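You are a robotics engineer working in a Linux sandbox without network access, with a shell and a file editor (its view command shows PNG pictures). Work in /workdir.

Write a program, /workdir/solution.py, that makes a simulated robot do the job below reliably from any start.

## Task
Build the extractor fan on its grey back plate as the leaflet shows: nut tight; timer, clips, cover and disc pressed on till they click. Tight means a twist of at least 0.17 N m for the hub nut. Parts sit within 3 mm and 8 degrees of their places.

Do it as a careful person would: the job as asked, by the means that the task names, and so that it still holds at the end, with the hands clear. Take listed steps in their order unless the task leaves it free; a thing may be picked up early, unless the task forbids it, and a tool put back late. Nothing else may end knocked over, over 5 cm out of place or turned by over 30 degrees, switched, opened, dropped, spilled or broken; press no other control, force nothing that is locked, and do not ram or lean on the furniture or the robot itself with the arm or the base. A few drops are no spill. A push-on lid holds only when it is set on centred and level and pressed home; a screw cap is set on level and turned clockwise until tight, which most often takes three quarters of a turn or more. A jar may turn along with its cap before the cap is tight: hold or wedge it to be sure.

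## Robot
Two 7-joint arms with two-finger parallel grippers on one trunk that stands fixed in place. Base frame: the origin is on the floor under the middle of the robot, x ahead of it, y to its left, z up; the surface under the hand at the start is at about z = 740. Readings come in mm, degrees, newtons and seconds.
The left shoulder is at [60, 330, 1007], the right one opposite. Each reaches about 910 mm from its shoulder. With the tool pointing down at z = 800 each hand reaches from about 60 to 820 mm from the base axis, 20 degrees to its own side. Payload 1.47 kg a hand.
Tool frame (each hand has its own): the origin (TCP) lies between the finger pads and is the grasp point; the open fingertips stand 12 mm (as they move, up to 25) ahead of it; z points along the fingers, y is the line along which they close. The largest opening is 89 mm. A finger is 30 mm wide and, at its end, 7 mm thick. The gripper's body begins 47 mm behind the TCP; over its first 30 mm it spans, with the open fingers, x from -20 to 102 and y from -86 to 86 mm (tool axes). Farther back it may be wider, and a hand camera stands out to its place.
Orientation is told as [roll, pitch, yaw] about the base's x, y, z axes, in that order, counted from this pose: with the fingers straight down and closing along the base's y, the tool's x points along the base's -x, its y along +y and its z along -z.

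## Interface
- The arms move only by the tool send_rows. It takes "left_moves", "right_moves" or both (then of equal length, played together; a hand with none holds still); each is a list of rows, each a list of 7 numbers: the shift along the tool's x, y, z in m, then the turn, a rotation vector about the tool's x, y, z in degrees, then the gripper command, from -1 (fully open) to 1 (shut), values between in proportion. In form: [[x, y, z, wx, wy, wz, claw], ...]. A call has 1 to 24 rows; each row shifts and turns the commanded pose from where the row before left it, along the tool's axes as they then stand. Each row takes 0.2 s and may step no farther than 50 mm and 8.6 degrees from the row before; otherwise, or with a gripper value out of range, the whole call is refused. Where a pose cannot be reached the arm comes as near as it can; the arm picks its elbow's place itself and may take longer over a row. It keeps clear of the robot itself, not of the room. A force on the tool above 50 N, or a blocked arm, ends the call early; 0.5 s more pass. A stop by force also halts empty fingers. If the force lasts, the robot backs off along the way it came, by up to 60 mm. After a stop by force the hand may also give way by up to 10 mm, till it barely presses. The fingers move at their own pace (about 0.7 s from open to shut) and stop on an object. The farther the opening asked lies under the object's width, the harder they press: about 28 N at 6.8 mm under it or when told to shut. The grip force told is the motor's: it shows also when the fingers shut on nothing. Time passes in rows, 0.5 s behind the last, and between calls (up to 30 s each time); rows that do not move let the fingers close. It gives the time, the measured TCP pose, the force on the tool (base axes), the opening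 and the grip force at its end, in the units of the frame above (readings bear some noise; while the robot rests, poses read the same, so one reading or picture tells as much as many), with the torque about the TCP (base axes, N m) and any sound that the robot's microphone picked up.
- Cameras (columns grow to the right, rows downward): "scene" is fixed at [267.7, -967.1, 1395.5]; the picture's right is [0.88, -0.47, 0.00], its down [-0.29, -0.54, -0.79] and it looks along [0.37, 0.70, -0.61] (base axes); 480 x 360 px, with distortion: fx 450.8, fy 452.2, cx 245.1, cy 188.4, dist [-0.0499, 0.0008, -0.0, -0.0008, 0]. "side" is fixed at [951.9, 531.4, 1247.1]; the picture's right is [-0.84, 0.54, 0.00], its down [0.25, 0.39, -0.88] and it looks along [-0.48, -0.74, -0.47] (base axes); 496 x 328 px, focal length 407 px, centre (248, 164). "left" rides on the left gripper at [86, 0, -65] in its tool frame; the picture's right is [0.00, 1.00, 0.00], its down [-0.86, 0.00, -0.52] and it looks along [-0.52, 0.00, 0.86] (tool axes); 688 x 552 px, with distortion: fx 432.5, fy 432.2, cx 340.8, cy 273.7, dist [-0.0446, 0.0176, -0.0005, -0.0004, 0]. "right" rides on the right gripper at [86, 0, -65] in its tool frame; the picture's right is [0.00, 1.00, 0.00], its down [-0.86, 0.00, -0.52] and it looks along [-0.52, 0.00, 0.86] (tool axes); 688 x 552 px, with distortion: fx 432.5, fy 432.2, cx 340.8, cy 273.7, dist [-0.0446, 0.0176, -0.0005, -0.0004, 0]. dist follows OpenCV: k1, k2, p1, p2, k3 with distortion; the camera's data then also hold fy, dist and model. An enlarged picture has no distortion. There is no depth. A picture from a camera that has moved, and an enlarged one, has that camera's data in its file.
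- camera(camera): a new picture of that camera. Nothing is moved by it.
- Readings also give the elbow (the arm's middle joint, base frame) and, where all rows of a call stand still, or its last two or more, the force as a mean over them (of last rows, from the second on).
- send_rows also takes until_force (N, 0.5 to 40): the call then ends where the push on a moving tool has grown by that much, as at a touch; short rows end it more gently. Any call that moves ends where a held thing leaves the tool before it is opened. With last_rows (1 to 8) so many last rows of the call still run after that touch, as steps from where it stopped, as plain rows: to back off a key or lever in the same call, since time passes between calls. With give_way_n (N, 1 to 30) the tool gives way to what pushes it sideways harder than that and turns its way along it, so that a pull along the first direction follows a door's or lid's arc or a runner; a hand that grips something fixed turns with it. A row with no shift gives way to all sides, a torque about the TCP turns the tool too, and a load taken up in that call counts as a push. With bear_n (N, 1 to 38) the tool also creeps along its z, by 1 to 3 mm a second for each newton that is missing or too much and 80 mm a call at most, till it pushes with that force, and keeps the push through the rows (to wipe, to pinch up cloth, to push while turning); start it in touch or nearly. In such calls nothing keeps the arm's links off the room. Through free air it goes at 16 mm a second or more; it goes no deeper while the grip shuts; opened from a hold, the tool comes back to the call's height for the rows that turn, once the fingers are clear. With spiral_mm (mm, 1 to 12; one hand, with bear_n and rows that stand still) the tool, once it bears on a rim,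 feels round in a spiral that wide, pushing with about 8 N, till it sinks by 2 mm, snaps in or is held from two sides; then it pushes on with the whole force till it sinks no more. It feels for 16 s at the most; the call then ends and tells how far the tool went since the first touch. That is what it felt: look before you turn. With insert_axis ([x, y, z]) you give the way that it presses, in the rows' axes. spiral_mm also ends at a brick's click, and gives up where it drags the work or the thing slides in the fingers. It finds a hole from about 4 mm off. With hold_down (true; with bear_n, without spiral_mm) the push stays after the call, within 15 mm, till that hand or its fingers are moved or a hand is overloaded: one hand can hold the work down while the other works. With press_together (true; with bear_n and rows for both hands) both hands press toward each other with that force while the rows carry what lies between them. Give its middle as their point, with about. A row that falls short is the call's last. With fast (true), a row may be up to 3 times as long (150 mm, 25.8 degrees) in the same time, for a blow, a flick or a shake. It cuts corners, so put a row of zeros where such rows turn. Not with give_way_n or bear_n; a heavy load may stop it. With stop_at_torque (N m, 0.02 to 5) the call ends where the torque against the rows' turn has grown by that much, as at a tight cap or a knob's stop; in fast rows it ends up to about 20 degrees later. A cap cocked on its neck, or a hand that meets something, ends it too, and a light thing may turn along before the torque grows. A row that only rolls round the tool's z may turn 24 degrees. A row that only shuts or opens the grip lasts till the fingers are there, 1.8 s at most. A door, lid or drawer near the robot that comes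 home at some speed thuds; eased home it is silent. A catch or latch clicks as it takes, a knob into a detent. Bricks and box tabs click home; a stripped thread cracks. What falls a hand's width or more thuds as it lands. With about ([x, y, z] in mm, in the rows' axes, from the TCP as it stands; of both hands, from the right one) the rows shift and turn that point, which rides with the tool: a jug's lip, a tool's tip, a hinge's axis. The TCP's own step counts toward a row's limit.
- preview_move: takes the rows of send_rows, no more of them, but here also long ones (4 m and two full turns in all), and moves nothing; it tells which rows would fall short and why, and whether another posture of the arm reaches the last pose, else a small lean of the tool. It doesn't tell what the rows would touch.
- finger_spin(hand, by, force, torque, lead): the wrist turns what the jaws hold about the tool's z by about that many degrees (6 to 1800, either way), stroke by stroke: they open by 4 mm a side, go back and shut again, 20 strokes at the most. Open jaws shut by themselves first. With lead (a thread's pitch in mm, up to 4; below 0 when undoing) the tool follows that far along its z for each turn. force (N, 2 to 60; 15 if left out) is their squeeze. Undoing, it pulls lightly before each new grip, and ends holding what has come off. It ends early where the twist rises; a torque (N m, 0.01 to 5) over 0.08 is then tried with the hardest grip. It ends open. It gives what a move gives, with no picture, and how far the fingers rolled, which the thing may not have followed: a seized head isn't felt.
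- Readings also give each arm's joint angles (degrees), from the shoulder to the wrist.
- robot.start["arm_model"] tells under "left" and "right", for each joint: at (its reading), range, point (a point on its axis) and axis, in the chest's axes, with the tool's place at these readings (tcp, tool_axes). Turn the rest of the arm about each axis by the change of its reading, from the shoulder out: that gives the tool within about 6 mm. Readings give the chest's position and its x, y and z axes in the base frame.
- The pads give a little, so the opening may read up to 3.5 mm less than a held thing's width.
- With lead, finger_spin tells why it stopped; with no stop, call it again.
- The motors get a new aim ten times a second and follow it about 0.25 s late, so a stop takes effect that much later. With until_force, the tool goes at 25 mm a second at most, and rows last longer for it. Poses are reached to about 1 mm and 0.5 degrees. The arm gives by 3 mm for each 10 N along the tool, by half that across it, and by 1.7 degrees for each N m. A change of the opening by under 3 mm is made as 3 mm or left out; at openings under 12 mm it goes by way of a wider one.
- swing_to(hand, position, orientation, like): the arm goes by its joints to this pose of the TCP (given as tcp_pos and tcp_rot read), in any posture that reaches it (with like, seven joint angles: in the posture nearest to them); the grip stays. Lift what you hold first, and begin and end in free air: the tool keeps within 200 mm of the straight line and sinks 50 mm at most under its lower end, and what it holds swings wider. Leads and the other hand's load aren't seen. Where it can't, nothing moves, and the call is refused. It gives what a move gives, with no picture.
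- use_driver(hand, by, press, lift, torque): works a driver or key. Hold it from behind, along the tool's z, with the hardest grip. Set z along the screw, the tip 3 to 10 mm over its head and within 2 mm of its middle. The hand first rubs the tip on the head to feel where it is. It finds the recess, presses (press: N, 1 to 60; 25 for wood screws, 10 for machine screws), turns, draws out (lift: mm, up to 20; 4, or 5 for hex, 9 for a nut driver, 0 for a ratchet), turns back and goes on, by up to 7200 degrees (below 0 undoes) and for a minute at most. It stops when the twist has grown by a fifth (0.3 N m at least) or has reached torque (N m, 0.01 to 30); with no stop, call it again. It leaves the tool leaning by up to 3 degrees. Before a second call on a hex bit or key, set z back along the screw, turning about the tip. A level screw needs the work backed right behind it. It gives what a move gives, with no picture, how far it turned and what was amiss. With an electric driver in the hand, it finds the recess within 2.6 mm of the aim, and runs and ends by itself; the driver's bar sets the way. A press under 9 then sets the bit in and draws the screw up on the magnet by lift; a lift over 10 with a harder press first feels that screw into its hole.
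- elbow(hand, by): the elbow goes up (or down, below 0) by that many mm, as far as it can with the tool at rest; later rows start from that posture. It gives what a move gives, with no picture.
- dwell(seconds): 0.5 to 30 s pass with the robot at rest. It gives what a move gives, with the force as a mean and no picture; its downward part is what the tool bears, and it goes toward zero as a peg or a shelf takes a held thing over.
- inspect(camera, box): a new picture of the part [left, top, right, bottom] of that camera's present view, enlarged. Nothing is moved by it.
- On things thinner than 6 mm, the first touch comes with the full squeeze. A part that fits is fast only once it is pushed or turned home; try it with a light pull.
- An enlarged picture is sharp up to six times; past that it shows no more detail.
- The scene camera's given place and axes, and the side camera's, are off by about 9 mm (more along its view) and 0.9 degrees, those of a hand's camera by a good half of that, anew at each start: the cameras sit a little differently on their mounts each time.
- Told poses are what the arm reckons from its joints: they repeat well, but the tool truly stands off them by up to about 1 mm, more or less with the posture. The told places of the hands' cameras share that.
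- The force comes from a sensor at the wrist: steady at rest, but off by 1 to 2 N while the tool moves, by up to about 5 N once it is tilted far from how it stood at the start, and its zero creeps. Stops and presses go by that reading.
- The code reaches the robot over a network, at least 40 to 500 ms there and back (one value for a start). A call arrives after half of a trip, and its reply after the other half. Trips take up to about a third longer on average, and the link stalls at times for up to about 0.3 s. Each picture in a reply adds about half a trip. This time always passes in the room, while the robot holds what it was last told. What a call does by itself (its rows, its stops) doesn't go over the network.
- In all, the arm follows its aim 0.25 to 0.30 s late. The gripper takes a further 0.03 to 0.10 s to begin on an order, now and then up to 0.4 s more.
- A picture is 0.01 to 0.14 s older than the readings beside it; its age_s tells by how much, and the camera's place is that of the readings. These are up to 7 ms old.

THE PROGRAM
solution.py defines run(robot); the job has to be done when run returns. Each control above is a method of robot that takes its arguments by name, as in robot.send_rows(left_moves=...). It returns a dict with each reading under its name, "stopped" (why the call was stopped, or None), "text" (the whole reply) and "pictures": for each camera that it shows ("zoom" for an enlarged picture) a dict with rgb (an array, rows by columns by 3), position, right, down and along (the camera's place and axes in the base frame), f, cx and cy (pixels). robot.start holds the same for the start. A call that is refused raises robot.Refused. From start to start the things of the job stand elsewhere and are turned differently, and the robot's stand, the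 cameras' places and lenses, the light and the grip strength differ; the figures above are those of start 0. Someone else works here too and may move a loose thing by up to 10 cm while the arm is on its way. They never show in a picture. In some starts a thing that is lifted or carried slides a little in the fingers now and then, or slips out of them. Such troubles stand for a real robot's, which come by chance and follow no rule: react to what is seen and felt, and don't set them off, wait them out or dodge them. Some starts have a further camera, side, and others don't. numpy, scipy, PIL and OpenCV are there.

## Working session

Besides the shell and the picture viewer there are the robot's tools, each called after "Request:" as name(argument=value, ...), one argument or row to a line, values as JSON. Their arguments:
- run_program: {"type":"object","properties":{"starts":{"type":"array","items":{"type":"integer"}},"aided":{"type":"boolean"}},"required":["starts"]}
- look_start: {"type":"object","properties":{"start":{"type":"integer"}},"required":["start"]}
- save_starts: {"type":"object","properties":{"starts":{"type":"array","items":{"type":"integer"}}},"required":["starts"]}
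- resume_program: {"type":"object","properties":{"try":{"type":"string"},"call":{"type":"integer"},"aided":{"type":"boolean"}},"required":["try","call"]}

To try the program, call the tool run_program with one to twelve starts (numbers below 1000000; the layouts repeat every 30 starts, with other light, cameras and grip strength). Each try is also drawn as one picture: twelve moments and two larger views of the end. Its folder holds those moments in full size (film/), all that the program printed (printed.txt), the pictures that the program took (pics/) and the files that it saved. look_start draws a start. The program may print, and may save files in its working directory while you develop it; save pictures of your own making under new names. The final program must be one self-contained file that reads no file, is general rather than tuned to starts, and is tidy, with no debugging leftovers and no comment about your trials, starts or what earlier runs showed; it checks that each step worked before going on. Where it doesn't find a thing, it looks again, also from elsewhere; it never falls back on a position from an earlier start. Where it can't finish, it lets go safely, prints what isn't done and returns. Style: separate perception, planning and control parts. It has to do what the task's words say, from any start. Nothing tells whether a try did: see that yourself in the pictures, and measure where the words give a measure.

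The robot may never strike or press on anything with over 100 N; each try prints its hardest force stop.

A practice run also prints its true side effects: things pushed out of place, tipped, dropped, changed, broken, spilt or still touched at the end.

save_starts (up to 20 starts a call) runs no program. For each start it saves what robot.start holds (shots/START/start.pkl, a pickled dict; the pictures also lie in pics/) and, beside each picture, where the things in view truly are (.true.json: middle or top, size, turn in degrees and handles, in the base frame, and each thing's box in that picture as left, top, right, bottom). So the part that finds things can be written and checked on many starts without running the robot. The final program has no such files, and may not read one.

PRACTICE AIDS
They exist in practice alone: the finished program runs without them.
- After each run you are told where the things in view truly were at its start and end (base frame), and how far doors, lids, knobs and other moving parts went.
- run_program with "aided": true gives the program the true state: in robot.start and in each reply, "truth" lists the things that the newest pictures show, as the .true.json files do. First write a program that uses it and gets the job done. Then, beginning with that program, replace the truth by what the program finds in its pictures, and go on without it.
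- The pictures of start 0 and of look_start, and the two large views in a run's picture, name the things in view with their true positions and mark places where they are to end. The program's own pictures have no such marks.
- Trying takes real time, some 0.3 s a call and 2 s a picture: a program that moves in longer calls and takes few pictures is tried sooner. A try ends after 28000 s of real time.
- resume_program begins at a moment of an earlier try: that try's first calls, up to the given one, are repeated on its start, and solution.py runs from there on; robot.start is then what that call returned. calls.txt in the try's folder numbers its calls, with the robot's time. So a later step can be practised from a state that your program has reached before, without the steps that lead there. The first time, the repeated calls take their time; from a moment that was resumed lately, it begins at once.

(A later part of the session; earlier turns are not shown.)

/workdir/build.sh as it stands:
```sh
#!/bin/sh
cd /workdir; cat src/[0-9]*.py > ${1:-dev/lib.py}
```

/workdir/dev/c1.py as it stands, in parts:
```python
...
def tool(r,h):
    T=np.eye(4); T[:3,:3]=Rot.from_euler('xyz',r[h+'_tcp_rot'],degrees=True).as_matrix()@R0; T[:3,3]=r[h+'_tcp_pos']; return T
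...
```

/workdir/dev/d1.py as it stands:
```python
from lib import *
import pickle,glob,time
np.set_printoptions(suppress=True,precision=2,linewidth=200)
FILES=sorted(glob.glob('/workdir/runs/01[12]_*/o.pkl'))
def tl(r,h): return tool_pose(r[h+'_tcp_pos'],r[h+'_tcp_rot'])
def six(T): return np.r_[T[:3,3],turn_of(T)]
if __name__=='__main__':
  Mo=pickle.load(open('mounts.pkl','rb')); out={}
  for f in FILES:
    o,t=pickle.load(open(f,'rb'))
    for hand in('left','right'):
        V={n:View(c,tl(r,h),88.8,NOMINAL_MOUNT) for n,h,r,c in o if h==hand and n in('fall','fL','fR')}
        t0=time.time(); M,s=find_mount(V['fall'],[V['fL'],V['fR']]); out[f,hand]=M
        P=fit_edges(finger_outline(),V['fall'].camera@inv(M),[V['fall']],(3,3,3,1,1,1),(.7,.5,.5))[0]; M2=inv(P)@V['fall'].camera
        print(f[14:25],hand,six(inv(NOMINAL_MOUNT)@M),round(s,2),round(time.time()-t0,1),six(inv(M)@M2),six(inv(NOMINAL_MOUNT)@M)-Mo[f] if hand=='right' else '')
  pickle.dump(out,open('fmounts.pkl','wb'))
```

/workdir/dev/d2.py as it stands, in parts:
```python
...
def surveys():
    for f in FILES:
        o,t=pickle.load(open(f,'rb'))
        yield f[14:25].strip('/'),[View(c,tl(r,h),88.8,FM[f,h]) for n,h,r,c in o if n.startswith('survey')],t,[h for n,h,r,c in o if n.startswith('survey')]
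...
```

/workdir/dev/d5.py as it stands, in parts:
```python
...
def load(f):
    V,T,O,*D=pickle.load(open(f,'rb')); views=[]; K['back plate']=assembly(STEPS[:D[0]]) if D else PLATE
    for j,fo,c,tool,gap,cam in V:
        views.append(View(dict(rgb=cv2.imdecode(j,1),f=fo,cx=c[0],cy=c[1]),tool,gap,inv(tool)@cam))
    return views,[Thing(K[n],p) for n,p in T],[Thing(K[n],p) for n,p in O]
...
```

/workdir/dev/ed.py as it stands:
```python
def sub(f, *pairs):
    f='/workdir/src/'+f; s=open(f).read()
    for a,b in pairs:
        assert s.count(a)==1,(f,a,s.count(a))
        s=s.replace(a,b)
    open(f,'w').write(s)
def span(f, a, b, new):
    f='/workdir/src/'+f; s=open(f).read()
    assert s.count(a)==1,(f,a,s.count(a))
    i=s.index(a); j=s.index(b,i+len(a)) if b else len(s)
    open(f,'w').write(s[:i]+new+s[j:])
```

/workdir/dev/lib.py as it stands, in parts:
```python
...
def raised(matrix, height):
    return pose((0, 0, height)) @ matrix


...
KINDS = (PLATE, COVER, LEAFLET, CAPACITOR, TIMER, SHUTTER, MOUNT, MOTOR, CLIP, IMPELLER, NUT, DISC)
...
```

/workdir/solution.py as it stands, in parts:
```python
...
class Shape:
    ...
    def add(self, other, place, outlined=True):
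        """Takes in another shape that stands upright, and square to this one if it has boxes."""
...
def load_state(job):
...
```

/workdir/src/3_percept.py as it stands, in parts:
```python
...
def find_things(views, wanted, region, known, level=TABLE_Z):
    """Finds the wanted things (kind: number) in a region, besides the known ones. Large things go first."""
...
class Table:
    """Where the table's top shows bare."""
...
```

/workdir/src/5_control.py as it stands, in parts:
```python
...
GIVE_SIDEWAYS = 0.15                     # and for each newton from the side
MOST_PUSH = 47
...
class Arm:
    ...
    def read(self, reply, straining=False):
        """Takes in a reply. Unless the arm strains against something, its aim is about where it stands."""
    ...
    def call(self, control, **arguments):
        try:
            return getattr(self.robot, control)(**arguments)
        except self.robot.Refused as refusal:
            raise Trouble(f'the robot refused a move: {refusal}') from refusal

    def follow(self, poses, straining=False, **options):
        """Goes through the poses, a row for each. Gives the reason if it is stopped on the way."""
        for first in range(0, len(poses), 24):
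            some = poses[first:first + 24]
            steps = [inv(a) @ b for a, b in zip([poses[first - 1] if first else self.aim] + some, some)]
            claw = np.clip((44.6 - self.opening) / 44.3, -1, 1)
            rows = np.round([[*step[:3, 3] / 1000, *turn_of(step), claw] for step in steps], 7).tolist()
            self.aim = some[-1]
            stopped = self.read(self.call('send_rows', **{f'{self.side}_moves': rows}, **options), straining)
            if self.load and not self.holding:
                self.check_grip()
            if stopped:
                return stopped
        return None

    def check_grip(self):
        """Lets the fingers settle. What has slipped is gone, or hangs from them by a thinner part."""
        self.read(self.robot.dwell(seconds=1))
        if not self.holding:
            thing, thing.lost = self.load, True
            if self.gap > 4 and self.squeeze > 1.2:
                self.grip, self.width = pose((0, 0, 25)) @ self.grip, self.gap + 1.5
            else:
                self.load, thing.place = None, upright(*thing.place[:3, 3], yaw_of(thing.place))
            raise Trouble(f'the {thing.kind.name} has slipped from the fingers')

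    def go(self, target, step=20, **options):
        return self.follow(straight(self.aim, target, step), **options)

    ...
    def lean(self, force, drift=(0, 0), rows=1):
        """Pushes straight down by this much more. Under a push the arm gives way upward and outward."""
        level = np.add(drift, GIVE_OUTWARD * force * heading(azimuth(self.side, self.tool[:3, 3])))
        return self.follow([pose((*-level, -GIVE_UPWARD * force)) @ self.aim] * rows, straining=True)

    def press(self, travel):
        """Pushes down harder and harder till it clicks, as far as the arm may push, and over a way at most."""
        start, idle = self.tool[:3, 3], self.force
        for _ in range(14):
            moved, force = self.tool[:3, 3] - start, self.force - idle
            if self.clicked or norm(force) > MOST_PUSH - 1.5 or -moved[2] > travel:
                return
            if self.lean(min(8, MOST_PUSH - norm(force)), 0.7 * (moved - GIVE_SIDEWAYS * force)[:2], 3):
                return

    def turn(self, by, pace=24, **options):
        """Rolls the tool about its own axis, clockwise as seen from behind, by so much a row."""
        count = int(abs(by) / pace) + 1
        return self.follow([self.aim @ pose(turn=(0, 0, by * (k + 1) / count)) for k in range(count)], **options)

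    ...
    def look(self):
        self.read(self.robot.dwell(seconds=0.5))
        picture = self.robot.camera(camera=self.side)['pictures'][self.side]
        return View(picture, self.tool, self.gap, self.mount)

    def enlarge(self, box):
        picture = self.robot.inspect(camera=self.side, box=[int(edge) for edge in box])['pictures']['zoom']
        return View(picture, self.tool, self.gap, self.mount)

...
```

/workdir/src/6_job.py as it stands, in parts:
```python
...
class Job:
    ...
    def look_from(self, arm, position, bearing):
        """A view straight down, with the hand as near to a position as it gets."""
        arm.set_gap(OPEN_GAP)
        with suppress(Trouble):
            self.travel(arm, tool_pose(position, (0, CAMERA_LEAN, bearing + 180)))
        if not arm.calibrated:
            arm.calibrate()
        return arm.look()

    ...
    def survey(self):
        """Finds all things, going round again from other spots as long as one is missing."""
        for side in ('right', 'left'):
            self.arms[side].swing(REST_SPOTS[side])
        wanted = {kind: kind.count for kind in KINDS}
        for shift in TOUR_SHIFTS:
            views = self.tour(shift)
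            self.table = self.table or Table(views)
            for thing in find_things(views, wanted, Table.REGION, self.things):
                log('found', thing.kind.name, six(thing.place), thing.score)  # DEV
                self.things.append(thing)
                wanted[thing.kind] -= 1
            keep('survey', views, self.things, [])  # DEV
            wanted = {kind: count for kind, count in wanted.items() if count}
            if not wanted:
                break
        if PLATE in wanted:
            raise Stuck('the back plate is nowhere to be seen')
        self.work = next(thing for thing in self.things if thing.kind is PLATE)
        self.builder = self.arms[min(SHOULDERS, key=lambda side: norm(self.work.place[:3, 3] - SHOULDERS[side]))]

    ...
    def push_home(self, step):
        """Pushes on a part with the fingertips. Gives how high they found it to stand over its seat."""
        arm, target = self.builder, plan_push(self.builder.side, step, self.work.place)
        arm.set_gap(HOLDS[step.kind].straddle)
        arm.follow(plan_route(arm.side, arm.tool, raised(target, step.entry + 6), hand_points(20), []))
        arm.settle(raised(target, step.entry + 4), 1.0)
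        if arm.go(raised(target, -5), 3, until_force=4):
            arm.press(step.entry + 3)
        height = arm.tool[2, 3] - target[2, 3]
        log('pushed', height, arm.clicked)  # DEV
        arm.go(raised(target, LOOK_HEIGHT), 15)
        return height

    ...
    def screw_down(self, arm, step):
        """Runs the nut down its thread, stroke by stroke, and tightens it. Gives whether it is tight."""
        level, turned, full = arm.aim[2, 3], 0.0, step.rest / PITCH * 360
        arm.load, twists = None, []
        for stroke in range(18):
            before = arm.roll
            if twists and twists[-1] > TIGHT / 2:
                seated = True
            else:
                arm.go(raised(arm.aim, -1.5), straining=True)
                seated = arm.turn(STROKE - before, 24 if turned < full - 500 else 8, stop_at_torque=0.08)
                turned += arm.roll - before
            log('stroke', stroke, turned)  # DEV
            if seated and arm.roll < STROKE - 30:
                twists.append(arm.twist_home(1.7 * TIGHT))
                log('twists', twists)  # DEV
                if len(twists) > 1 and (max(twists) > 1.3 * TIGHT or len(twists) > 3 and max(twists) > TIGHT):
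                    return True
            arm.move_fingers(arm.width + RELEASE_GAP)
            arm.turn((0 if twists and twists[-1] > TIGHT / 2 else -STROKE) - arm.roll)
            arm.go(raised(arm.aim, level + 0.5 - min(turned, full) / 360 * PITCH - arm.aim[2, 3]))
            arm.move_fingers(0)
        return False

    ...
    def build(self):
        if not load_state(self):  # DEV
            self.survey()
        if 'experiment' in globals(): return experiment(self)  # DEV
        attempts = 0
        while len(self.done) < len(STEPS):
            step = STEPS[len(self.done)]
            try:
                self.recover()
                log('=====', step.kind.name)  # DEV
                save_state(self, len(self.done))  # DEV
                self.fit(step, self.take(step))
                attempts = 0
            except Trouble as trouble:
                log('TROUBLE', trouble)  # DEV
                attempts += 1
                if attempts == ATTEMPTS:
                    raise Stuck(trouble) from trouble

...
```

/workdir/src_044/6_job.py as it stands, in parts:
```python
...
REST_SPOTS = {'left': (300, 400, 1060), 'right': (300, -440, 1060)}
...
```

```bash
cd /workdir; python3 - <<'E'
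import sys; sys.path.insert(0,'dev')
from ed import *
span('5_control.py',"    def press(self, travel):","    def turn(self","""    def press(self, travel):
        \"\"\"Pushes down harder and harder till it clicks, over this way at most, and eases off. Gives the lowest z.\"\"\"
        touching, start, idle = self.aim, self.tool[:3, 3], self.force
        for _ in range(14):
            moved, force = self.tool[:3, 3] - start, self.force - idle
            if self.clicked or norm(force) > MOST_PUSH - 1.5 or -moved[2] > travel:
                break
            if self.lean(min(8, MOST_PUSH - norm(force)), 0.7 * (moved - GIVE_SIDEWAYS * force)[:2], 3):
                break
        lowest = self.tool[2, 3]
        self.go(touching, 8, straining=True)
        return lowest

""")
sub('6_job.py',("""        if arm.go(raised(target, -5), 3, until_force=4):
            arm.press(step.entry + 3)
        height = arm.tool[2, 3] - target[2, 3]
""","""        touched = arm.go(raised(target, -5), 3, until_force=4)
        height = (arm.press(step.entry + 3) if touched else arm.tool[2, 3]) - target[2, 3]
"""))
E
sed -n '/def press/,/def twist_home/p' src/5_control.py; cat dev/ed.py; cat drops.sh rdrop.sh resume.sh; ls runs/046_start29 | head -5; ls runs/046_start29/s_*
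```

```text
    def press(self, travel):
        """Pushes down harder and harder till it clicks, over this way at most, and eases off. Gives the lowest z."""
        touching, start, idle = self.aim, self.tool[:3, 3], self.force
        for _ in range(14):
            moved, force = self.tool[:3, 3] - start, self.force - idle
            if self.clicked or norm(force) > MOST_PUSH - 1.5 or -moved[2] > travel:
                break
            if self.lean(min(8, MOST_PUSH - norm(force)), 0.7 * (moved - GIVE_SIDEWAYS * force)[:2], 3):
                break
        lowest = self.tool[2, 3]
        self.go(touching, 8, straining=True)
        return lowest

    def turn(self, by, pace=24, **options):
        """Rolls the tool about its own axis, clockwise as seen from behind, by so much a row."""
        count = int(abs(by) / pace) + 1
        return self.follow([self.aim @ pose(turn=(0, 0, by * (k + 1) / count)) for k in range(count)], **options)

    def twist_home(self, enough):
def sub(f, *pairs):
    f='/workdir/src/'+f; s=open(f).read()
    for a,b in pairs:
        assert s.count(a)==1,(f,a,s.count(a))
        s=s.replace(a,b)
    open(f,'w').write(s)
def span(f, a, b, new):
    f='/workdir/src/'+f; s=open(f).read()
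    assert s.count(a)==1,(f,a,s.count(a))
    i=s.index(a); j=s.index(b,i+len(a)) if b else len(s)
    open(f,'w').write(s[:i]+new+s[j:])
#!/bin/sh
# drops.sh STEPS SEED SPAN: solution.py that lets go of these steps' parts on the way
cd /workdir; ./build.sh solution.py; printf '\nDROPS = %s\nSEED = %s\nSPAN = %s\n' "$1" "$2" "$3" >> solution.py; cat dev/x/drops.py >> solution.py
#!/bin/sh
# rdrop.sh RUN TAG STEPS SEED SPAN: resume with drops
cd /workdir; ./resume.sh $1 $2; printf '\nDROPS = %s\nSEED = %s\nSPAN = %s\n' "$3" "$4" "$5" >> solution.py; cat dev/x/drops.py >> solution.py
#!/bin/sh
# resume.sh RUN TAG [experiment.py]: solution.py that goes on from a saved state
cd /workdir; ./build.sh solution.py
python3 - "$1" "$2" <<'P'
import sys,base64,zlib,pickle
b=open(f'runs/{sys.argv[1]}/s_{sys.argv[2]}.pkl','rb').read()
open('solution.py','a').write('\nRESUME = %r\n'%base64.b64encode(zlib.compress(b)).decode())
print('call',pickle.loads(b)['n'])
P
[ -n "$3" ] && cat "$3" >> solution.py
true
calls.txt
film
film.png
k001.pkl
k001_survey_leaflet.jpg
runs/046_start29/s_0_35.pkl
runs/046_start29/s_10_292.pkl
runs/046_start29/s_10_296.pkl
runs/046_start29/s_11_318.pkl
runs/046_start29/s_12_404.pkl
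runs/046_start29/s_13_438.pkl
runs/046_start29/s_1_68.pkl
runs/046_start29/s_2_98.pkl
runs/046_start29/s_3_116.pkl
runs/046_start29/s_3_133.pkl
runs/046_start29/s_4_153.pkl
runs/046_start29/s_5_173.pkl
runs/046_start29/s_6_191.pkl
runs/046_start29/s_7_210.pkl
runs/046_start29/s_8_238.pkl
runs/046_start29/s_9_266.pkl
runs/046_start29/s_overcapacitor.pkl
runs/046_start29/s_overclip.pkl
runs/046_start29/s_overcover.pkl
runs/046_start29/s_overdisc.pkl
runs/046_start29/s_overimpeller.pkl
runs/046_start29/s_overmotor.pkl
runs/046_start29/s_overmount.pkl
runs/046_start29/s_overnut.pkl
runs/046_start29/s_overshutter.pkl
runs/046_start29/s_overtimer.pkl
```

```bash
cd /workdir; python3 - <<'E'
import sys; sys.path.insert(0,'dev')
from ed import *
sub('5_control.py',
("""            self.read(self.robot.dwell(seconds=1))

    def swing""","""            self.wait(1)

    def swing"""),
("""        self.read(self.robot.dwell(seconds=1))
        if not self.holding:""","""        self.wait(1)
        if not self.holding:"""),
("""        self.read(self.robot.dwell(seconds=0.5))
        picture = self.robot.camera(camera=self.side)['pictures'][self.side]
""","""        self.wait(0.5)
        picture = self.call('camera', camera=self.side)['pictures'][self.side]
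"""),
("self.robot.inspect(camera=self.side, box=","self.call('inspect', camera=self.side, box="),
("f'the robot refused a move: {refusal}'","f'the robot refused a call: {refusal}'"),
("""    def follow(self, poses""","""    def wait(self, seconds):
        self.read(self.call('dwell', seconds=seconds))

    def follow(self, poses"""))
sub('6_job.py',("""            self.arms[side].swing(REST_SPOTS[side])
        wanted""","""            with suppress(Trouble):
                self.arms[side].swing(REST_SPOTS[side])
        wanted"""))
E
cat > final.sh <<'E'
#!/bin/sh
# final.sh: the clean solution.py
cd /workdir; python3 - <<'P'
import glob,re
s=''.join(open(f).read().rstrip('\n')+'\n\n\n' for f in sorted(glob.glob('src/[0-8]*.py')))
s=s.replace("        if not load_state(self):  # DEV\n            self.survey()\n","        self.survey()\n")
s=''.join(l for l in s.splitlines(True) if not l.rstrip().endswith('# DEV'))
s=re.sub(r'\n{4,}','\n\n\n',s).rstrip('\n')+'\n'
assert 'DEV' not in s
open('solution.py','w').write(s)
for i,l in enumerate(s.split('\n')):
    if len(l)>120: print('long',i+1,len(l))
P
python3 -c "import solution" && wc -l solution.py
E
chmod +x final.sh; ./final.sh; python3 -m pyflakes solution.py 2>&1 | head; python3 -m pycodestyle --max-line-length=120 solution.py 2>&1 | head; python3 - <<'E'
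import ast,re
s=open('/workdir/solution.py').read(); t=ast.parse(s)
names=set()
for n in ast.walk(t):
    if isinstance(n,(ast.FunctionDef,ast.ClassDef)): names.add(n.name)
    if isinstance(n,ast.Name) and isinstance(n.ctx,ast.Store): names.add(n.id)
    if isinstance(n,ast.Attribute) and isinstance(n.ctx,ast.Store): names.add(n.attr)
    if isinstance(n,ast.arg): names.add(n.arg)
for n in sorted(names):
    if len(re.findall(r'\b'+n+r'\b',s))<2: print('once',n)
for f in ast.walk(t):
    if isinstance(f,ast.FunctionDef):
        st={n.id for n in ast.walk(f) if isinstance(n,ast.Name) and isinstance(n.ctx,ast.Store)}|{a.arg for a in f.args.args}
        ld={n.id for n in ast.walk(f) if isinstance(n,ast.Name) and isinstance(n.ctx,ast.Load)}
        u=st-ld-{'_','self'}
        if u: print(f.name,u)
E
```

```text
1917 solution.py
python3.13: No module named pyflakes
python3.13: No module named pycodestyle
once run
screw_down {'stroke'}
```

```bash
cd /workdir; ls shots | tr '\n' ' '; ls shots/0 shots/0/pics 2>/dev/null; cat mont.py; ls runs | sed 's/.*start//' | sort -n | uniq -c | awk '{printf "%s:%s ",$2,$1}'
```

```text
0 1 10 11 12 13 14 15 16 17 18 19 2 20 21 22 23 24 25 26 27 28 29 3 4 5 6 7 8 9 shots/0:
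pics
start.pkl

shots/0/pics:
000_left.json
000_left.png
000_left.true.json
000_right.json
000_right.png
000_right.true.json
000_scene.json
000_scene.png
000_scene.true.json
000_side.json
000_side.png
000_side.true.json
import sys,cv2,numpy as np
def mont(fs,out,cols=3,scale=1.0):
    ims=[cv2.imread(f) if isinstance(f,str) else f for f in fs]
    ims=[cv2.resize(i,None,fx=scale,fy=scale,interpolation=cv2.INTER_AREA if scale<1 else cv2.INTER_CUBIC) for i in ims]
    h=max(i.shape[0] for i in ims); w=max(i.shape[1] for i in ims)
    rows=(len(ims)+cols-1)//cols
    W=np.zeros((rows*h,cols*w,3),np.uint8)
    for k,i in enumerate(ims):
        W[(k//cols)*h:(k//cols)*h+i.shape[0],(k%cols)*w:(k%cols)*w+i.shape[1]]=i
        if isinstance(fs[k],str): cv2.putText(W,fs[k].split('/')[-1][:-4],((k%cols)*w+3,(k//cols)*h+14),0,0.5,(0,255,255),1)
    cv2.imwrite(out,W)
if __name__=='__main__':
    mont(sys.argv[3:],'/workdir/pics/m.png',int(sys.argv[1]),float(sys.argv[2]))
0:10 1:12 2:6 3:2 4:1 5:4 6:2 7:10 8:1 9:1 10:4 11:1 12:1 13:5 14:3 15:1 16:1 17:1 18:1 19:1 20:2 21:1 22:1 23:1 24:1 25:1 26:1 27:1 28:1 29:1 
```

```bash
cd /workdir; sed -i 's/        for stroke in range(18):/        for _ in range(18):/; s/log(.stroke., stroke, turned)/log("stroke", _, turned)/' src/6_job.py; ./final.sh
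```

```text
1917 solution.py
```

Request:
run_program(
  starts=[124,147],
)

```text
start 124: the program ran to its end; ended at 724 s after 455 calls; force stops 0; side effects: none; picture: runs/047_start124/film.png
truly, at the start (base frame, mm): fan back plate middle [489.0, -272.0, 755.0], turned -1.0 degrees; motor mount middle [387.0, -148.0, 745.0], turned 73.0 degrees; motor mount middle [442.0, 307.0, 745.0], turned -130.0 degrees; motor mount middle [387.0, 89.0, 745.0], turned 83.0 degrees; fan motor middle [504.0, -17.0, 773.0], turned 154.0 degrees; impeller middle [533.0, 116.0, 753.0], turned -94.0 degrees; draught shutter middle [304.0, -150.0, 750.0], turned -74.0 degrees; capacitor middle [278.0, 150.0, 760.0], turned 1.0 degrees; push clip middle [653.0, 103.0, 747.0], turned 123.0 degrees; push clip middle [380.0, 130.0, 747.0], turned 90.0 degrees; push clip middle [346.0, -14.0, 747.0], turned 144.0 degrees; hub nut middle [241.0, -77.0, 746.0], turned 55.0 degrees; timer module middle [404.0, -87.0, 752.0], turned 62.0 degrees; grille cover middle [601.0, -524.0, 791.0], turned 45.0 degrees; trim disc middle [336.0, -442.0, 749.0], turned 80.0 degrees; leaflet middle [781.0, -142.0, 873.0], turned -95.0 degrees
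truly, at the end (base frame, mm): fan back plate middle [492.0, -270.0, 755.0], turned -2.0 degrees; motor mount middle [470.0, -304.0, 749.0], turned 111.0 degrees; fan motor middle [487.0, -261.0, 788.0], turned 117.0 degrees; impeller middle [491.0, -270.0, 796.0], turned -144.0 degrees; draught shutter middle [431.0, -268.0, 754.0], turned 178.0 degrees; capacitor middle [561.0, -222.0, 764.0], turned -32.0 degrees; push clip middle [473.0, -235.0, 766.0], turned -42.0 degrees; push clip middle [471.0, -304.0, 766.0], turned 104.0 degrees; hub nut middle [492.0, -270.0, 816.0], turned 2.0 degrees; timer module middle [560.0, -317.0, 756.0], turned 178.0 degrees; grille cover middle [492.0, -270.0, 795.0], turned -2.0 degrees; trim disc middle [492.0, -270.0, 840.0], turned 93.0 degrees

start 147: the program ran to its end; ended at 669 s after 378 calls; force stops 0; side effects: none; picture: runs/047_start147/film.png
truly, at the start (base frame, mm): fan back plate middle [634.0, -164.0, 755.0], turned -91.0 degrees; motor mount middle [737.0, 68.0, 745.0], turned 7.0 degrees; motor mount middle [752.0, -95.0, 745.0], turned 73.0 degrees; motor mount middle [480.0, -285.0, 745.0], turned 57.0 degrees; fan motor middle [472.0, -69.0, 773.0], turned -59.0 degrees; impeller middle [627.0, 329.0, 753.0], turned 7.0 degrees; draught shutter middle [461.0, 270.0, 750.0], turned 144.0 degrees; capacitor middle [683.0, 131.0, 760.0], turned -153.0 degrees; push clip middle [815.0, 24.0, 747.0], turned 18.0 degrees; push clip middle [711.0, -11.0, 747.0], turned 109.0 degrees; push clip middle [515.0, 179.0, 747.0], turned -164.0 degrees; hub nut middle [513.0, 56.0, 746.0], turned -142.0 degrees; timer module middle [626.0, 30.0, 752.0], turned -32.0 degrees;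 grille cover middle [685.0, -459.0, 791.0], turned -164.0 degrees; trim disc middle [779.0, -292.0, 749.0], turned 27.0 degrees
truly, at the end (base frame, mm): fan back plate middle [637.0, -164.0, 755.0], turned -91.0 degrees; motor mount middle [602.0, -143.0, 749.0], turned 37.0 degrees; motor mount middle [672.0, -144.0, 749.0], turned 11.0 degrees; fan motor middle [646.0, -159.0, 788.0], turned 29.0 degrees; impeller middle [627.0, 329.0, 753.0], turned 7.0 degrees; draught shutter middle [639.0, -101.0, 754.0], turned -90.0 degrees; capacitor middle [685.0, -232.0, 764.0], turned -163.0 degrees; push clip middle [672.0, -144.0, 766.0], turned 31.0 degrees; push clip middle [636.0, -204.0, 766.0], turned -174.0 degrees; push clip middle [603.0, -143.0, 766.0], turned 120.0 degrees; hub nut middle [513.0, 56.0, 746.0], turned -142.0 degrees; timer module middle [591.0, -233.0, 756.0], turned -91.0 degrees; grille cover middle [685.0, -459.0, 791.0], turned -164.0 degrees; trim disc middle [779.0, -292.0, 749.0], turned 27.0 degrees
Stopped: no hand can take the impeller.
Not done: impeller, nut, cover, disc
```

```bash
cd /workdir; ls -d runs/*start27; ls runs/*start27 | head -30; cat dev/d21.py | head -30; cat dev/d15.py | head -30; cat runs/047_start147/printed.txt; ls runs/047_start147/pics | wc -l
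```

```text
runs/012_start27
calls.txt
film
film.png
o.pkl
pics
printed.txt
solution.py
from d15 import *
def table_of(run):
    st=pickle.load(open(glob.glob(f'../runs/{run}/s_0_*.pkl')[0],'rb')); table=Table.__new__(Table); table.room=st['room'].astype(float); return table
def plan(f):
    V,T,O=load(f'../runs/{f}.pkl'); table=table_of(f.split('/')[0]); t0=time.time()
    G=rescue_grasps(T[0],O,['right','left']); print(len(G),len(handy_spots('right',T[0],O,table)))
    for g,l in G[:4]: print(g.side,round(g.cost,1),g.width,g.spare,six(inv(g.grip)).round(),np.round(l,1))
    g,l=plan_rescue(T[0],'right',O,table)
    if g: print(round(time.time()-t0,1),g.side,round(g.cost,1),six(l).round(),lean_of(l).round(),(180-lean_of(l@g.grip)).round())
    return T[0],O,table
if __name__=='__main__':
    for f in sys.argv[1:]: plan(f)
from d5 import *
import sys,time
def desc(t): return '%s z%s %.2f'%(t.middle.round(1),t.place[:3,2].round(2),t.score)
def closer(f,show=True,verbose=False):
    V,T,O=load(f); g=T[0]; kind=g.kind; t0=time.time()
    ff=lib.fit_body
    def spy(g,views,others):
        t=ff(g,views,others)
        if verbose: print('  ',desc(g),'->',desc(t))
        return t
    lib.fit_body=spy
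    F=find_stray(V,kind,g.middle[:2]+np.array([[-1.2],[1.2]])*kind.bulk,O); lib.fit_body=ff
    print(f[8:-4],kind.name,'%.1fs'%(time.time()-t0),' | '.join(map(desc,F)))
    if show: mont([overlay(v,F[:1] or T,O) for v in V],'../pics/m.png',3,.7)
    return V,T,O,F
def search(run,ks,verbose=False):
    V=[]
    for k in ks:
        v,T,O=load(f'../runs/{run}/k{k:03d}.pkl'); V+=v
    kind=T[0].kind; spot=V[0].camera[:2,3]; t0=time.time()
    F=find_stray(V,kind,spot+np.array([[-1],[1]])*(60*len(V)+40),O)
    print(run,ks,kind.name,'%.1fs'%(time.time()-t0),' | '.join(map(desc,F)))
if __name__=='__main__':
    for f in sys.argv[1:]: closer('../runs/'+f+'.pkl',verbose=True)
Stopped: no hand can take the impeller.
Not done: impeller, nut, cover, disc
184
```

View /workdir/runs/047_start147/film.png

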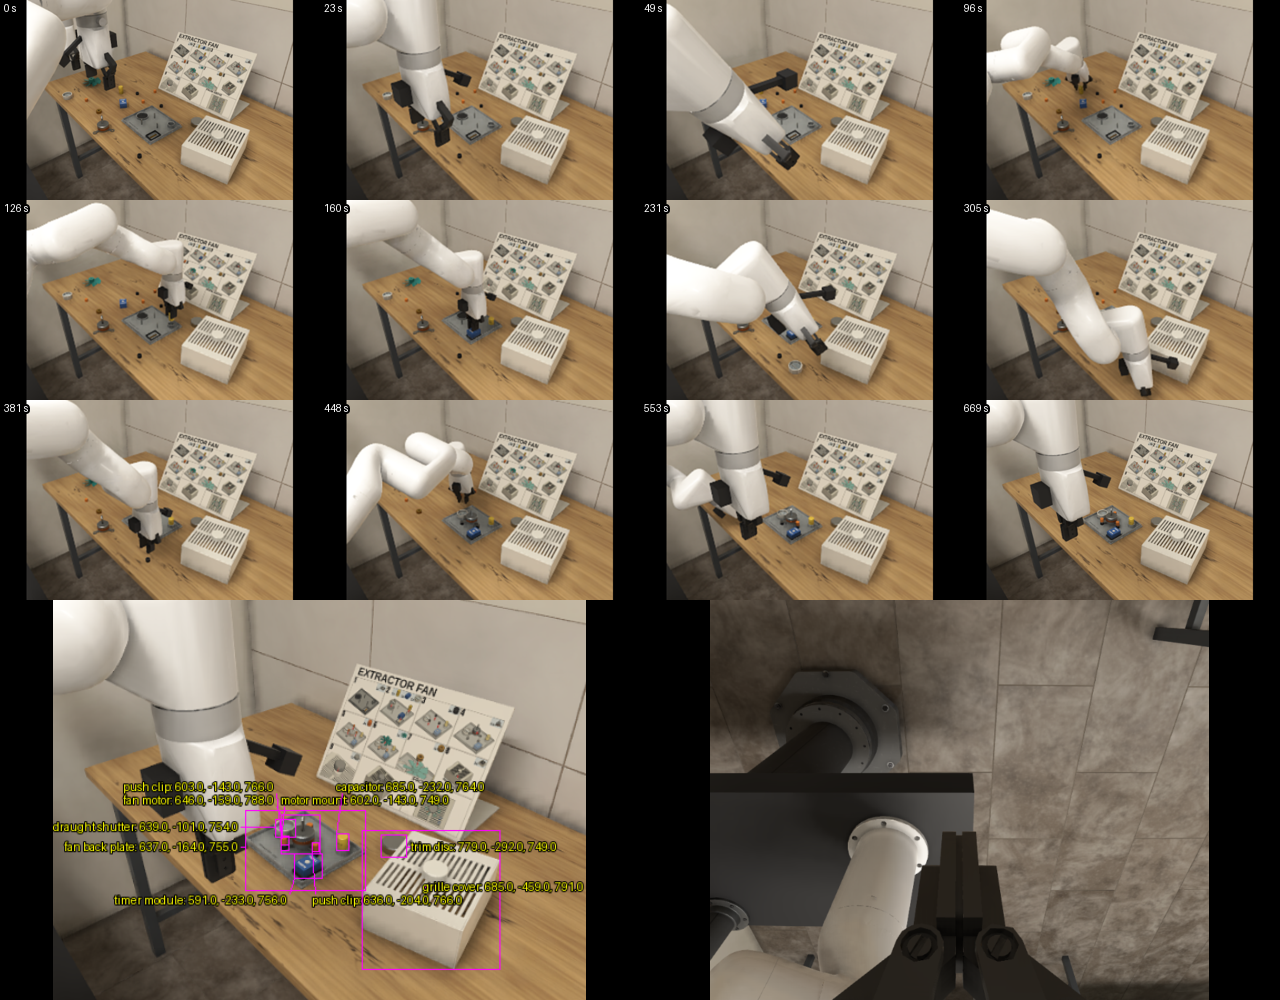

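```bash
cd /workdir; for i in $(seq 0 29); do echo -n "$i: "; ls runs/*_start$i/s_0_*.pkl 2>/dev/null | tail -1 | tr '\n' ' '; ls runs/*_start$i/o.pkl 2>/dev/null | tail -1| tr '\n' ' '; echo; done; ls dev; cat dev/d5.py; cat dev/d3.py; cat shots/27/pics/000_scene.true.json | head -40; ls runs/047_start147/pics | head -20; cat runs/047_start147/pics/$(ls runs/047_start147/pics | grep json | head -1)
```

```text
0: runs/024_start0/s_0_36.pkl runs/011_start0/o.pkl 
1: runs/011_start1/o.pkl 
2: runs/041_start2/s_0_35.pkl 
3: runs/024_start3/s_0_36.pkl runs/012_start3/o.pkl 
4: runs/026_start4/s_0_36.pkl 
5: runs/036_start5/s_0_35.pkl 
6: runs/024_start6/s_0_36.pkl runs/012_start6/o.pkl 
7: runs/041_start7/s_0_35.pkl 
8: runs/026_start8/s_0_49.pkl 
9: runs/028_start9/s_0_35.pkl 
10: runs/026_start10/s_0_36.pkl runs/012_start10/o.pkl 
11: runs/028_start11/s_0_35.pkl 
12: runs/012_start12/o.pkl 
13: runs/036_start13/s_0_35.pkl 
14: runs/042_start14/s_0_35.pkl 
15: runs/042_start15/s_0_35.pkl 
16: runs/045_start16/s_0_35.pkl 
17: runs/045_start17/s_0_35.pkl 
18: runs/012_start18/o.pkl 
19: runs/045_start19/s_0_35.pkl 
20: runs/046_start20/s_0_35.pkl 
21: runs/045_start21/s_0_35.pkl 
22: runs/045_start22/s_0_35.pkl 
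23: runs/046_start23/s_0_35.pkl 
24: runs/046_start24/s_0_92.pkl 
25: runs/046_start25/s_0_35.pkl 
26: runs/046_start26/s_0_35.pkl 
27: runs/012_start27/o.pkl 
28: runs/012_start28/o.pkl 
29: runs/046_start29/s_0_35.pkl 
c1.py
c2.py
closers.txt
d1.py
d10.py
d11.py
d12.py
d13.py
d14.py
d15.py
d16.py
d17.py
d18.py
d19.py
d2.py
d20.py
d21.py
d22.py
d23.py
d24.py
d3.py
d4.py
d5.py
d6.py
d7.py
d8.py
d9.py
e1.py
e2.py
ed.py
fmounts.pkl
lib.py
m0.py
m1.py
m2.py
m3.py
m4.py
m5.py
m6.py
meas.py
mounts.pkl
mounts.py
plate.par
plate.py
plate2.par
starts.pkl
x
x1.py
import sys,glob,pickle; sys.path.insert(0,'..')
from lib import *
import lib
from mont import mont
K={k.name:k for k in KINDS}
def load(f):
    V,T,O,*D=pickle.load(open(f,'rb')); views=[]; K['back plate']=assembly(STEPS[:D[0]]) if D else PLATE
    for j,fo,c,tool,gap,cam in V:
        views.append(View(dict(rgb=cv2.imdecode(j,1),f=fo,cx=c[0],cy=c[1]),tool,gap,inv(tool)@cam))
    return views,[Thing(K[n],p) for n,p in T],[Thing(K[n],p) for n,p in O]
def pk(j): return j[:j.rindex('/')+5]+'.pkl'
def overlay(v,things,others=()):
    im=v.rgb[...,::-1].copy()
    for t in things:
        for u in v.edges(t.kind.shape,t.place,[o for o in others if o is not t])[1]: cv2.circle(im,(int(u[0]*16),int(u[1]*16)),14,(0,255,0),-1,cv2.LINE_AA,4)
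    return im
if __name__=='__main__':
    D=np.arange(-10,5,.1); Z=np.arange(-1,18,.1); H=np.zeros((2,len(Z),len(D))); N=np.zeros(2)
    from d2 import surveys,tplace
    L=[]
    for j in sorted(glob.glob('../runs/01[567]*/k0[012]*_refit_plate.jpg')):
        V,T,O=load(pk(j)); L+=[(v,T[0].place) for v in V]
    for name,V,t,_ in surveys():
        x=[x for x in t if x['name']=='fan back plate'][0]
        for v in V:
            if v.shows(v.project(tplace(x)[:3,3])[0],60):
                p=refit(Thing(PLATE,tplace(x)),[v],[],4)
                if p.score>.5: L.append((v,p.place))
    print(len(L))
    for v,P in L:
        g=np.sqrt(sum((cv2.Sobel(v.tone,cv2.CV_32F,*o)**2).sum(2) for o in((1,0),(0,1))))/8
        for ax in(0,1):
          for s in(-1,1):
            for a in np.linspace(-.85,.85,12):
                d,z=np.meshgrid(D,Z); p=np.zeros(d.shape+(3,)); p[...,ax]=s*((100,85)[ax]+d); p[...,1-ax]=a*(100,85)[1-ax]; p[...,2]=z
                q=carry(P,p); uv=v.project(q)[0]
                if not v.shows(uv).all() or v.hidden(q[[0,-1,0,-1],[0,0,-1,-1]],[]).any(): continue
                e=carry(inv(P),v.camera[:3,3]); out=int(s*e[ax]>(100,85)[ax])
                H[out]+=np.minimum(sample(g,uv),8); N[out]+=1
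    print(N); ims=[]
    for h in (H[0]/N[0],H[1]/N[1],H[0]/N[0]+H[1]/N[1]):
        im=cv2.applyColorMap((255*(h-h.min())/np.ptp(h)).astype(np.uint8)[::-1],cv2.COLORMAP_JET); im=cv2.resize(im,None,fx=4,fy=4)
        for d in range(-10,5): cv2.putText(im,str(d),(int((d+10)*40)-5,750),0,.45,(255,255,255)); cv2.line(im,(int((d+10)*40),0),(int((d+10)*40),730),(255,255,255),1) if d%2==0 else 0
        for z in range(0,18,2): cv2.putText(im,str(z),(0,int(760-(z+1)*40)),0,.45,(255,255,255)); cv2.line(im,(20,int(760-(z+1)*40)),(600,int(760-(z+1)*40)),(255,255,255),1)
        ims.append(im)
    mont(ims,'../pics/m.png',3,1)
from d2 import *
import lib
NAME={'fan back plate':PLATE,'motor mount':MOUNT,'push clip':CLIP,'hub nut':NUT,'capacitor':CAPACITOR,'draught shutter':SHUTTER,'trim disc':DISC,'fan motor':MOTOR,'impeller':IMPELLER,'timer module':TIMER,'grille cover':COVER}
def overlay(v,things,others=()):
    im=v.rgb[...,::-1].copy()
    for t in things:
        for u in v.edges(t.kind.shape,t.place,[o for o in others if o is not t])[1]: cv2.circle(im,(int(u[0]*16),int(u[1]*16)),14,(0,255,0),-1,cv2.LINE_AA,4)
    return im
if __name__=='__main__':
  ex=lib.examine; log=[]
  def ex2(*a,**k): t=ex(*a,**k); log.append(t); return t
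  lib.examine=ex2; ims=[]
  for name,V,t,H in surveys():
    t0=time.time(); log.clear(); found=find_things(V,{k:k.count for k in KINDS},[(170,-760),(930,520)],[])
    s=''
    for th in found:
        c=[x for x in t if NAME.get(x['name']) is th.kind]
        if not c: s+=f' {th.kind.name}{th.place[:2,3].round()}{yaw_of(th.place):.0f}:{th.score:.2f}'; continue
        x=min(c,key=lambda x:apart(tplace(x),th.place)); e=apart(tplace(x),th.place); a=wrap(yaw_of(th.place)-x['yaw'],th.kind.period) if th.kind.period else 0
        s+=f' {th.kind.name[:4]}:{th.score:.2f}'+(f'!{e:.1f}' if e>2 else '')+(f'!a{a:.0f}' if abs(a)>3 else '')
    bad=sorted([(round(float(c.score),2),c.kind.name) for c in log if c not in found and not any(overlap(c,f) and f.kind is c.kind for f in found)])[-4:]
    print(name,len(found),f'{time.time()-t0:.0f}s',s,bad); ims.append(overlay(V[6],found,found))
  mont(ims[1:4],'../pics/m.png',3,.9)
{"time_s": 0.0, "things": [{"name": "fan back plate", "centre": [634.0, -164.0, 755.0], "size": [200.0, 170.0, 30.0], "yaw": -91.0, "tilt": 0, "foot_top_z": [740.0, 770.0], "box": [222, 186, 308, 244]}, {"name": "motor mount", "centre": [737.0, 68.0, 745.0], "size": [16.0, 16.0, 11.0], "yaw": 7.0, "tilt": 0, "foot_top_z": [740.0, 751.0]}, {"name": "motor mount", "centre": [752.0, -95.0, 745.0], "size": [16.0, 16.0, 11.0], "yaw": 73.0, "tilt": 0, "foot_top_z": [740.0, 751.0], "box": [281, 185, 287, 191]}, {"name": "motor mount", "centre": [480.0, -285.0, 745.0], "size": [16.0, 16.0, 11.0], "yaw": 57.0, "tilt": 0, "foot_top_z": [740.0, 751.0], "box": [233, 254, 239, 261]}, {"name": "fan motor", "centre": [472.0, -69.0, 773.0], "size": [77.0, 86.0, 66.0], "yaw": -59.0, "tilt": 0, "foot_top_z": [740.0, 806.0], "box": [179, 193, 210, 219]}, {"name": "impeller", "centre":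 [627.0, 329.0, 753.0], "size": [98.0, 99.0, 27.0], "yaw": 7.0, "tilt": 0, "foot_top_z": [740.0, 767.0], "box": [179, 139, 205, 150]}, {"name": "draught shutter", "centre": [461.0, 270.0, 750.0], "size": [46.0, 46.0, 20.0], "yaw": 144.0, "tilt": 0, "foot_top_z": [740.0, 760.0], "box": [149, 155, 163, 166]}, {"name": "capacitor", "centre": [683.0, 131.0, 760.0], "size": [22.0, 21.0, 40.0], "yaw": -154.0, "tilt": 0, "foot_top_z": [740.0, 780.0], "box": [227, 152, 234, 165]}, {"name": "push clip", "centre": [815.0, 24.0, 747.0], "size": [15.0, 15.0, 14.0], "yaw": 18.0, "tilt": 0, "foot_top_z": [740.0, 754.0], "box": [277, 162, 282, 168]}, {"name": "push clip", "centre": [711.0, -12.0, 747.0], "size": [15.0, 15.0, 14.0], "yaw": 109.0, "tilt": 0, "foot_top_z": [740.0, 754.0], "box": [256, 175, 261, 181]}, {"name": "push clip", "centre": [515.0, 179.0, 747.0], "size": [15.0, 15.0, 14.0], "yaw": -164.0, "tilt": 0, "foot_top_z": [740.0, 754.0], "box": [178, 165, 183, 171]}, {"name": "hub nut", "centre": [513.0, 56.0, 746.0], "size": [25.0, 24.0, 12.0], "yaw": -142.0, "tilt": 0, "foot_top_z": [740.0, 752.0], "box": [190, 182, 197, 190]}, {"name": "timer module", "centre": [626.0, 30.0, 752.0], "size": [32.0, 44.0, 24.0], "yaw": -32.0, "tilt": 0, "foot_top_z": [740.0, 764.0], "box": [223, 172, 235, 186]}, {"name": "grille cover", "centre": [685.0, -460.0, 791.0], "size": [200.0, 170.0, 102.0], "yaw": -164.0, "tilt": 0, "foot_top_z": [740.0, 842.0], "box": [293, 210, 408, 321]}, {"name": "trim disc", "centre": [779.0, -293.0, 749.0], "size": [56.0, 56.0, 18.0], "yaw": 27.0, "tilt": 0, "foot_top_z": [740.0, 758.0], "box": [322, 211, 340, 226]}]}000_left.json
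000_left.png
000_right.json
000_right.png
000_scene.json
000_scene.png
000_side.json
000_side.png
007_left.json
007_left.png
008_zoom.json
008_zoom.png
009_zoom.json
009_zoom.png
011_left.json
011_left.png
015_left.json
015_left.png
019_left.json
019_left.png
{"position": [364.2, 106.6, 1049.0], "right": [-0.0018, 1.0, -0.0012], "down": [0.8552, 0.0022, 0.5182], "along": [0.5182, -0.0001, -0.8552], "f": 432.5, "cx": 340.8, "cy": 273.7, "fy": 432.2, "dist": [-0.0446, 0.0176, -0.0005, -0.0004, 0], "model": "radial", "age_s": 0.019}
```

```bash
cd /workdir; cat dev/d2.py | head -30; ./build.sh; cat > dev/p1.py <<'E'
# rooms and things of all layouts
from d5 import *
from d2 import surveys,tplace
import json
R={}
for name,V,t,H in surveys():
    i=int(str(name).split('start')[-1].split('/')[0]) if 'start' in str(name) else int(name)
    tb=Table(V); f=find_things(V,{k:k.count for k in KINDS},Table.REGION,[])
    R[i]=(tb.room.astype(np.float32),[(x.kind.name,x.place) for x in f]); print(i,len(f))
for i in range(30):
    fs=sorted(glob.glob(f'../runs/*_start{i}/s_0_*.pkl'))
    if fs and i not in R:
        d=pickle.load(open(fs[-1],'rb')); R[i]=(d['room'].astype(np.float32),d['things']); print(i,len(d['things']),d['room'].shape)
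pickle.dump(R,open('layouts.pkl','wb'))
E
cd dev; python3 p1.py
```

```text
from d1 import *
import sys; sys.path.insert(0,'..'); from tr import truth; from mont import mont
import json
FM=pickle.load(open('fmounts.pkl','rb'))
def surveys():
    for f in FILES:
        o,t=pickle.load(open(f,'rb'))
        yield f[14:25].strip('/'),[View(c,tl(r,h),88.8,FM[f,h]) for n,h,r,c in o if n.startswith('survey')],t,[h for n,h,r,c in o if n.startswith('survey')]
def tplace(x):
    p=upright(x['centre'][0],x['centre'][1],740,x['yaw'])
    return p@pose((-9.5,0,0)) if x['name']=='fan motor' else p
def starts():
    for i in range(30):
        d=pickle.load(open(f'/workdir/shots/{i}/start.pkl','rb')); V=[]
        for h in('left','right'):
            v=View(d['pictures'][h],tl(d,h),88.8,NOMINAL_MOUNT); M,s=find_mount(v,[v]); V.append((d['pictures'][h],tl(d,h),88.8,M))
        yield str(i),V,truth(i),['left','right']
F={'fan back plate':([(0,60,4),(0,-60,4),(-70,60,4),(20,20,4),(-70,-60,4),(80,0,4)]),'motor mount':(5.7,11),'push clip':(3.5,14),'hub nut':(8,12),'capacitor':(5,40),'draught shutter':(21.5,20),'trim disc':(15,18),'fan motor':(15,28),'impeller':(10,27),'timer module':(9,24),'grille cover':(12,102)}
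def feat(rgb):
    l=np.log(rgb.astype(np.float32)+4); return np.stack([l[...,1],l[...,0]-l[...,1],l[...,2]-l[...,1]],-1)
if __name__=='__main__':
    S=list(starts()); pickle.dump(S,open('starts.pkl','wb')); S=[(n,[View(*a) for a in V],t,h) for n,V,t,h in S]
    A={}; W=[]
    for name,V,t,H in list(surveys())+S:
        for v in V:
            g=grid((150,10),(450,10))+[560,-130]; uv,_=v.project(np.c_[g,0*g[:,0]+740]); uv=uv[v.shows(uv)&(uv[:,1]<370)]
            if len(uv)<100: continue
            Fv=feat(cv2.GaussianBlur(v.rgb,(0,0),.7)); c=sample(Fv,uv[:,None])[:,0]; c=c[(c[:,1]>0.12)&(c[:,2]<-0.3)]; w=np.median(c,0); W.append(w)
            A.setdefault('wood',[]).extend(c-w)
            for x in t:
0 16
1 16
10 16
12 16
18 16
27 16
28 16
3 16
6 16
2 16 (336, 191)
4 16 (336, 191)
5 16 (336, 191)
7 16 (336, 191)
8 16 (336, 191)
9 16 (336, 191)
11 16 (336, 191)
13 16 (336, 191)
14 16 (336, 191)
15 16 (336, 191)
16 16 (336, 191)
17 16 (336, 191)
19 16 (336, 191)
20 16 (336, 191)
21 16 (336, 191)
22 16 (336, 191)
23 16 (336, 191)
24 16 (336, 191)
25 16 (336, 191)
26 16 (336, 191)
29 16 (336, 191)
```

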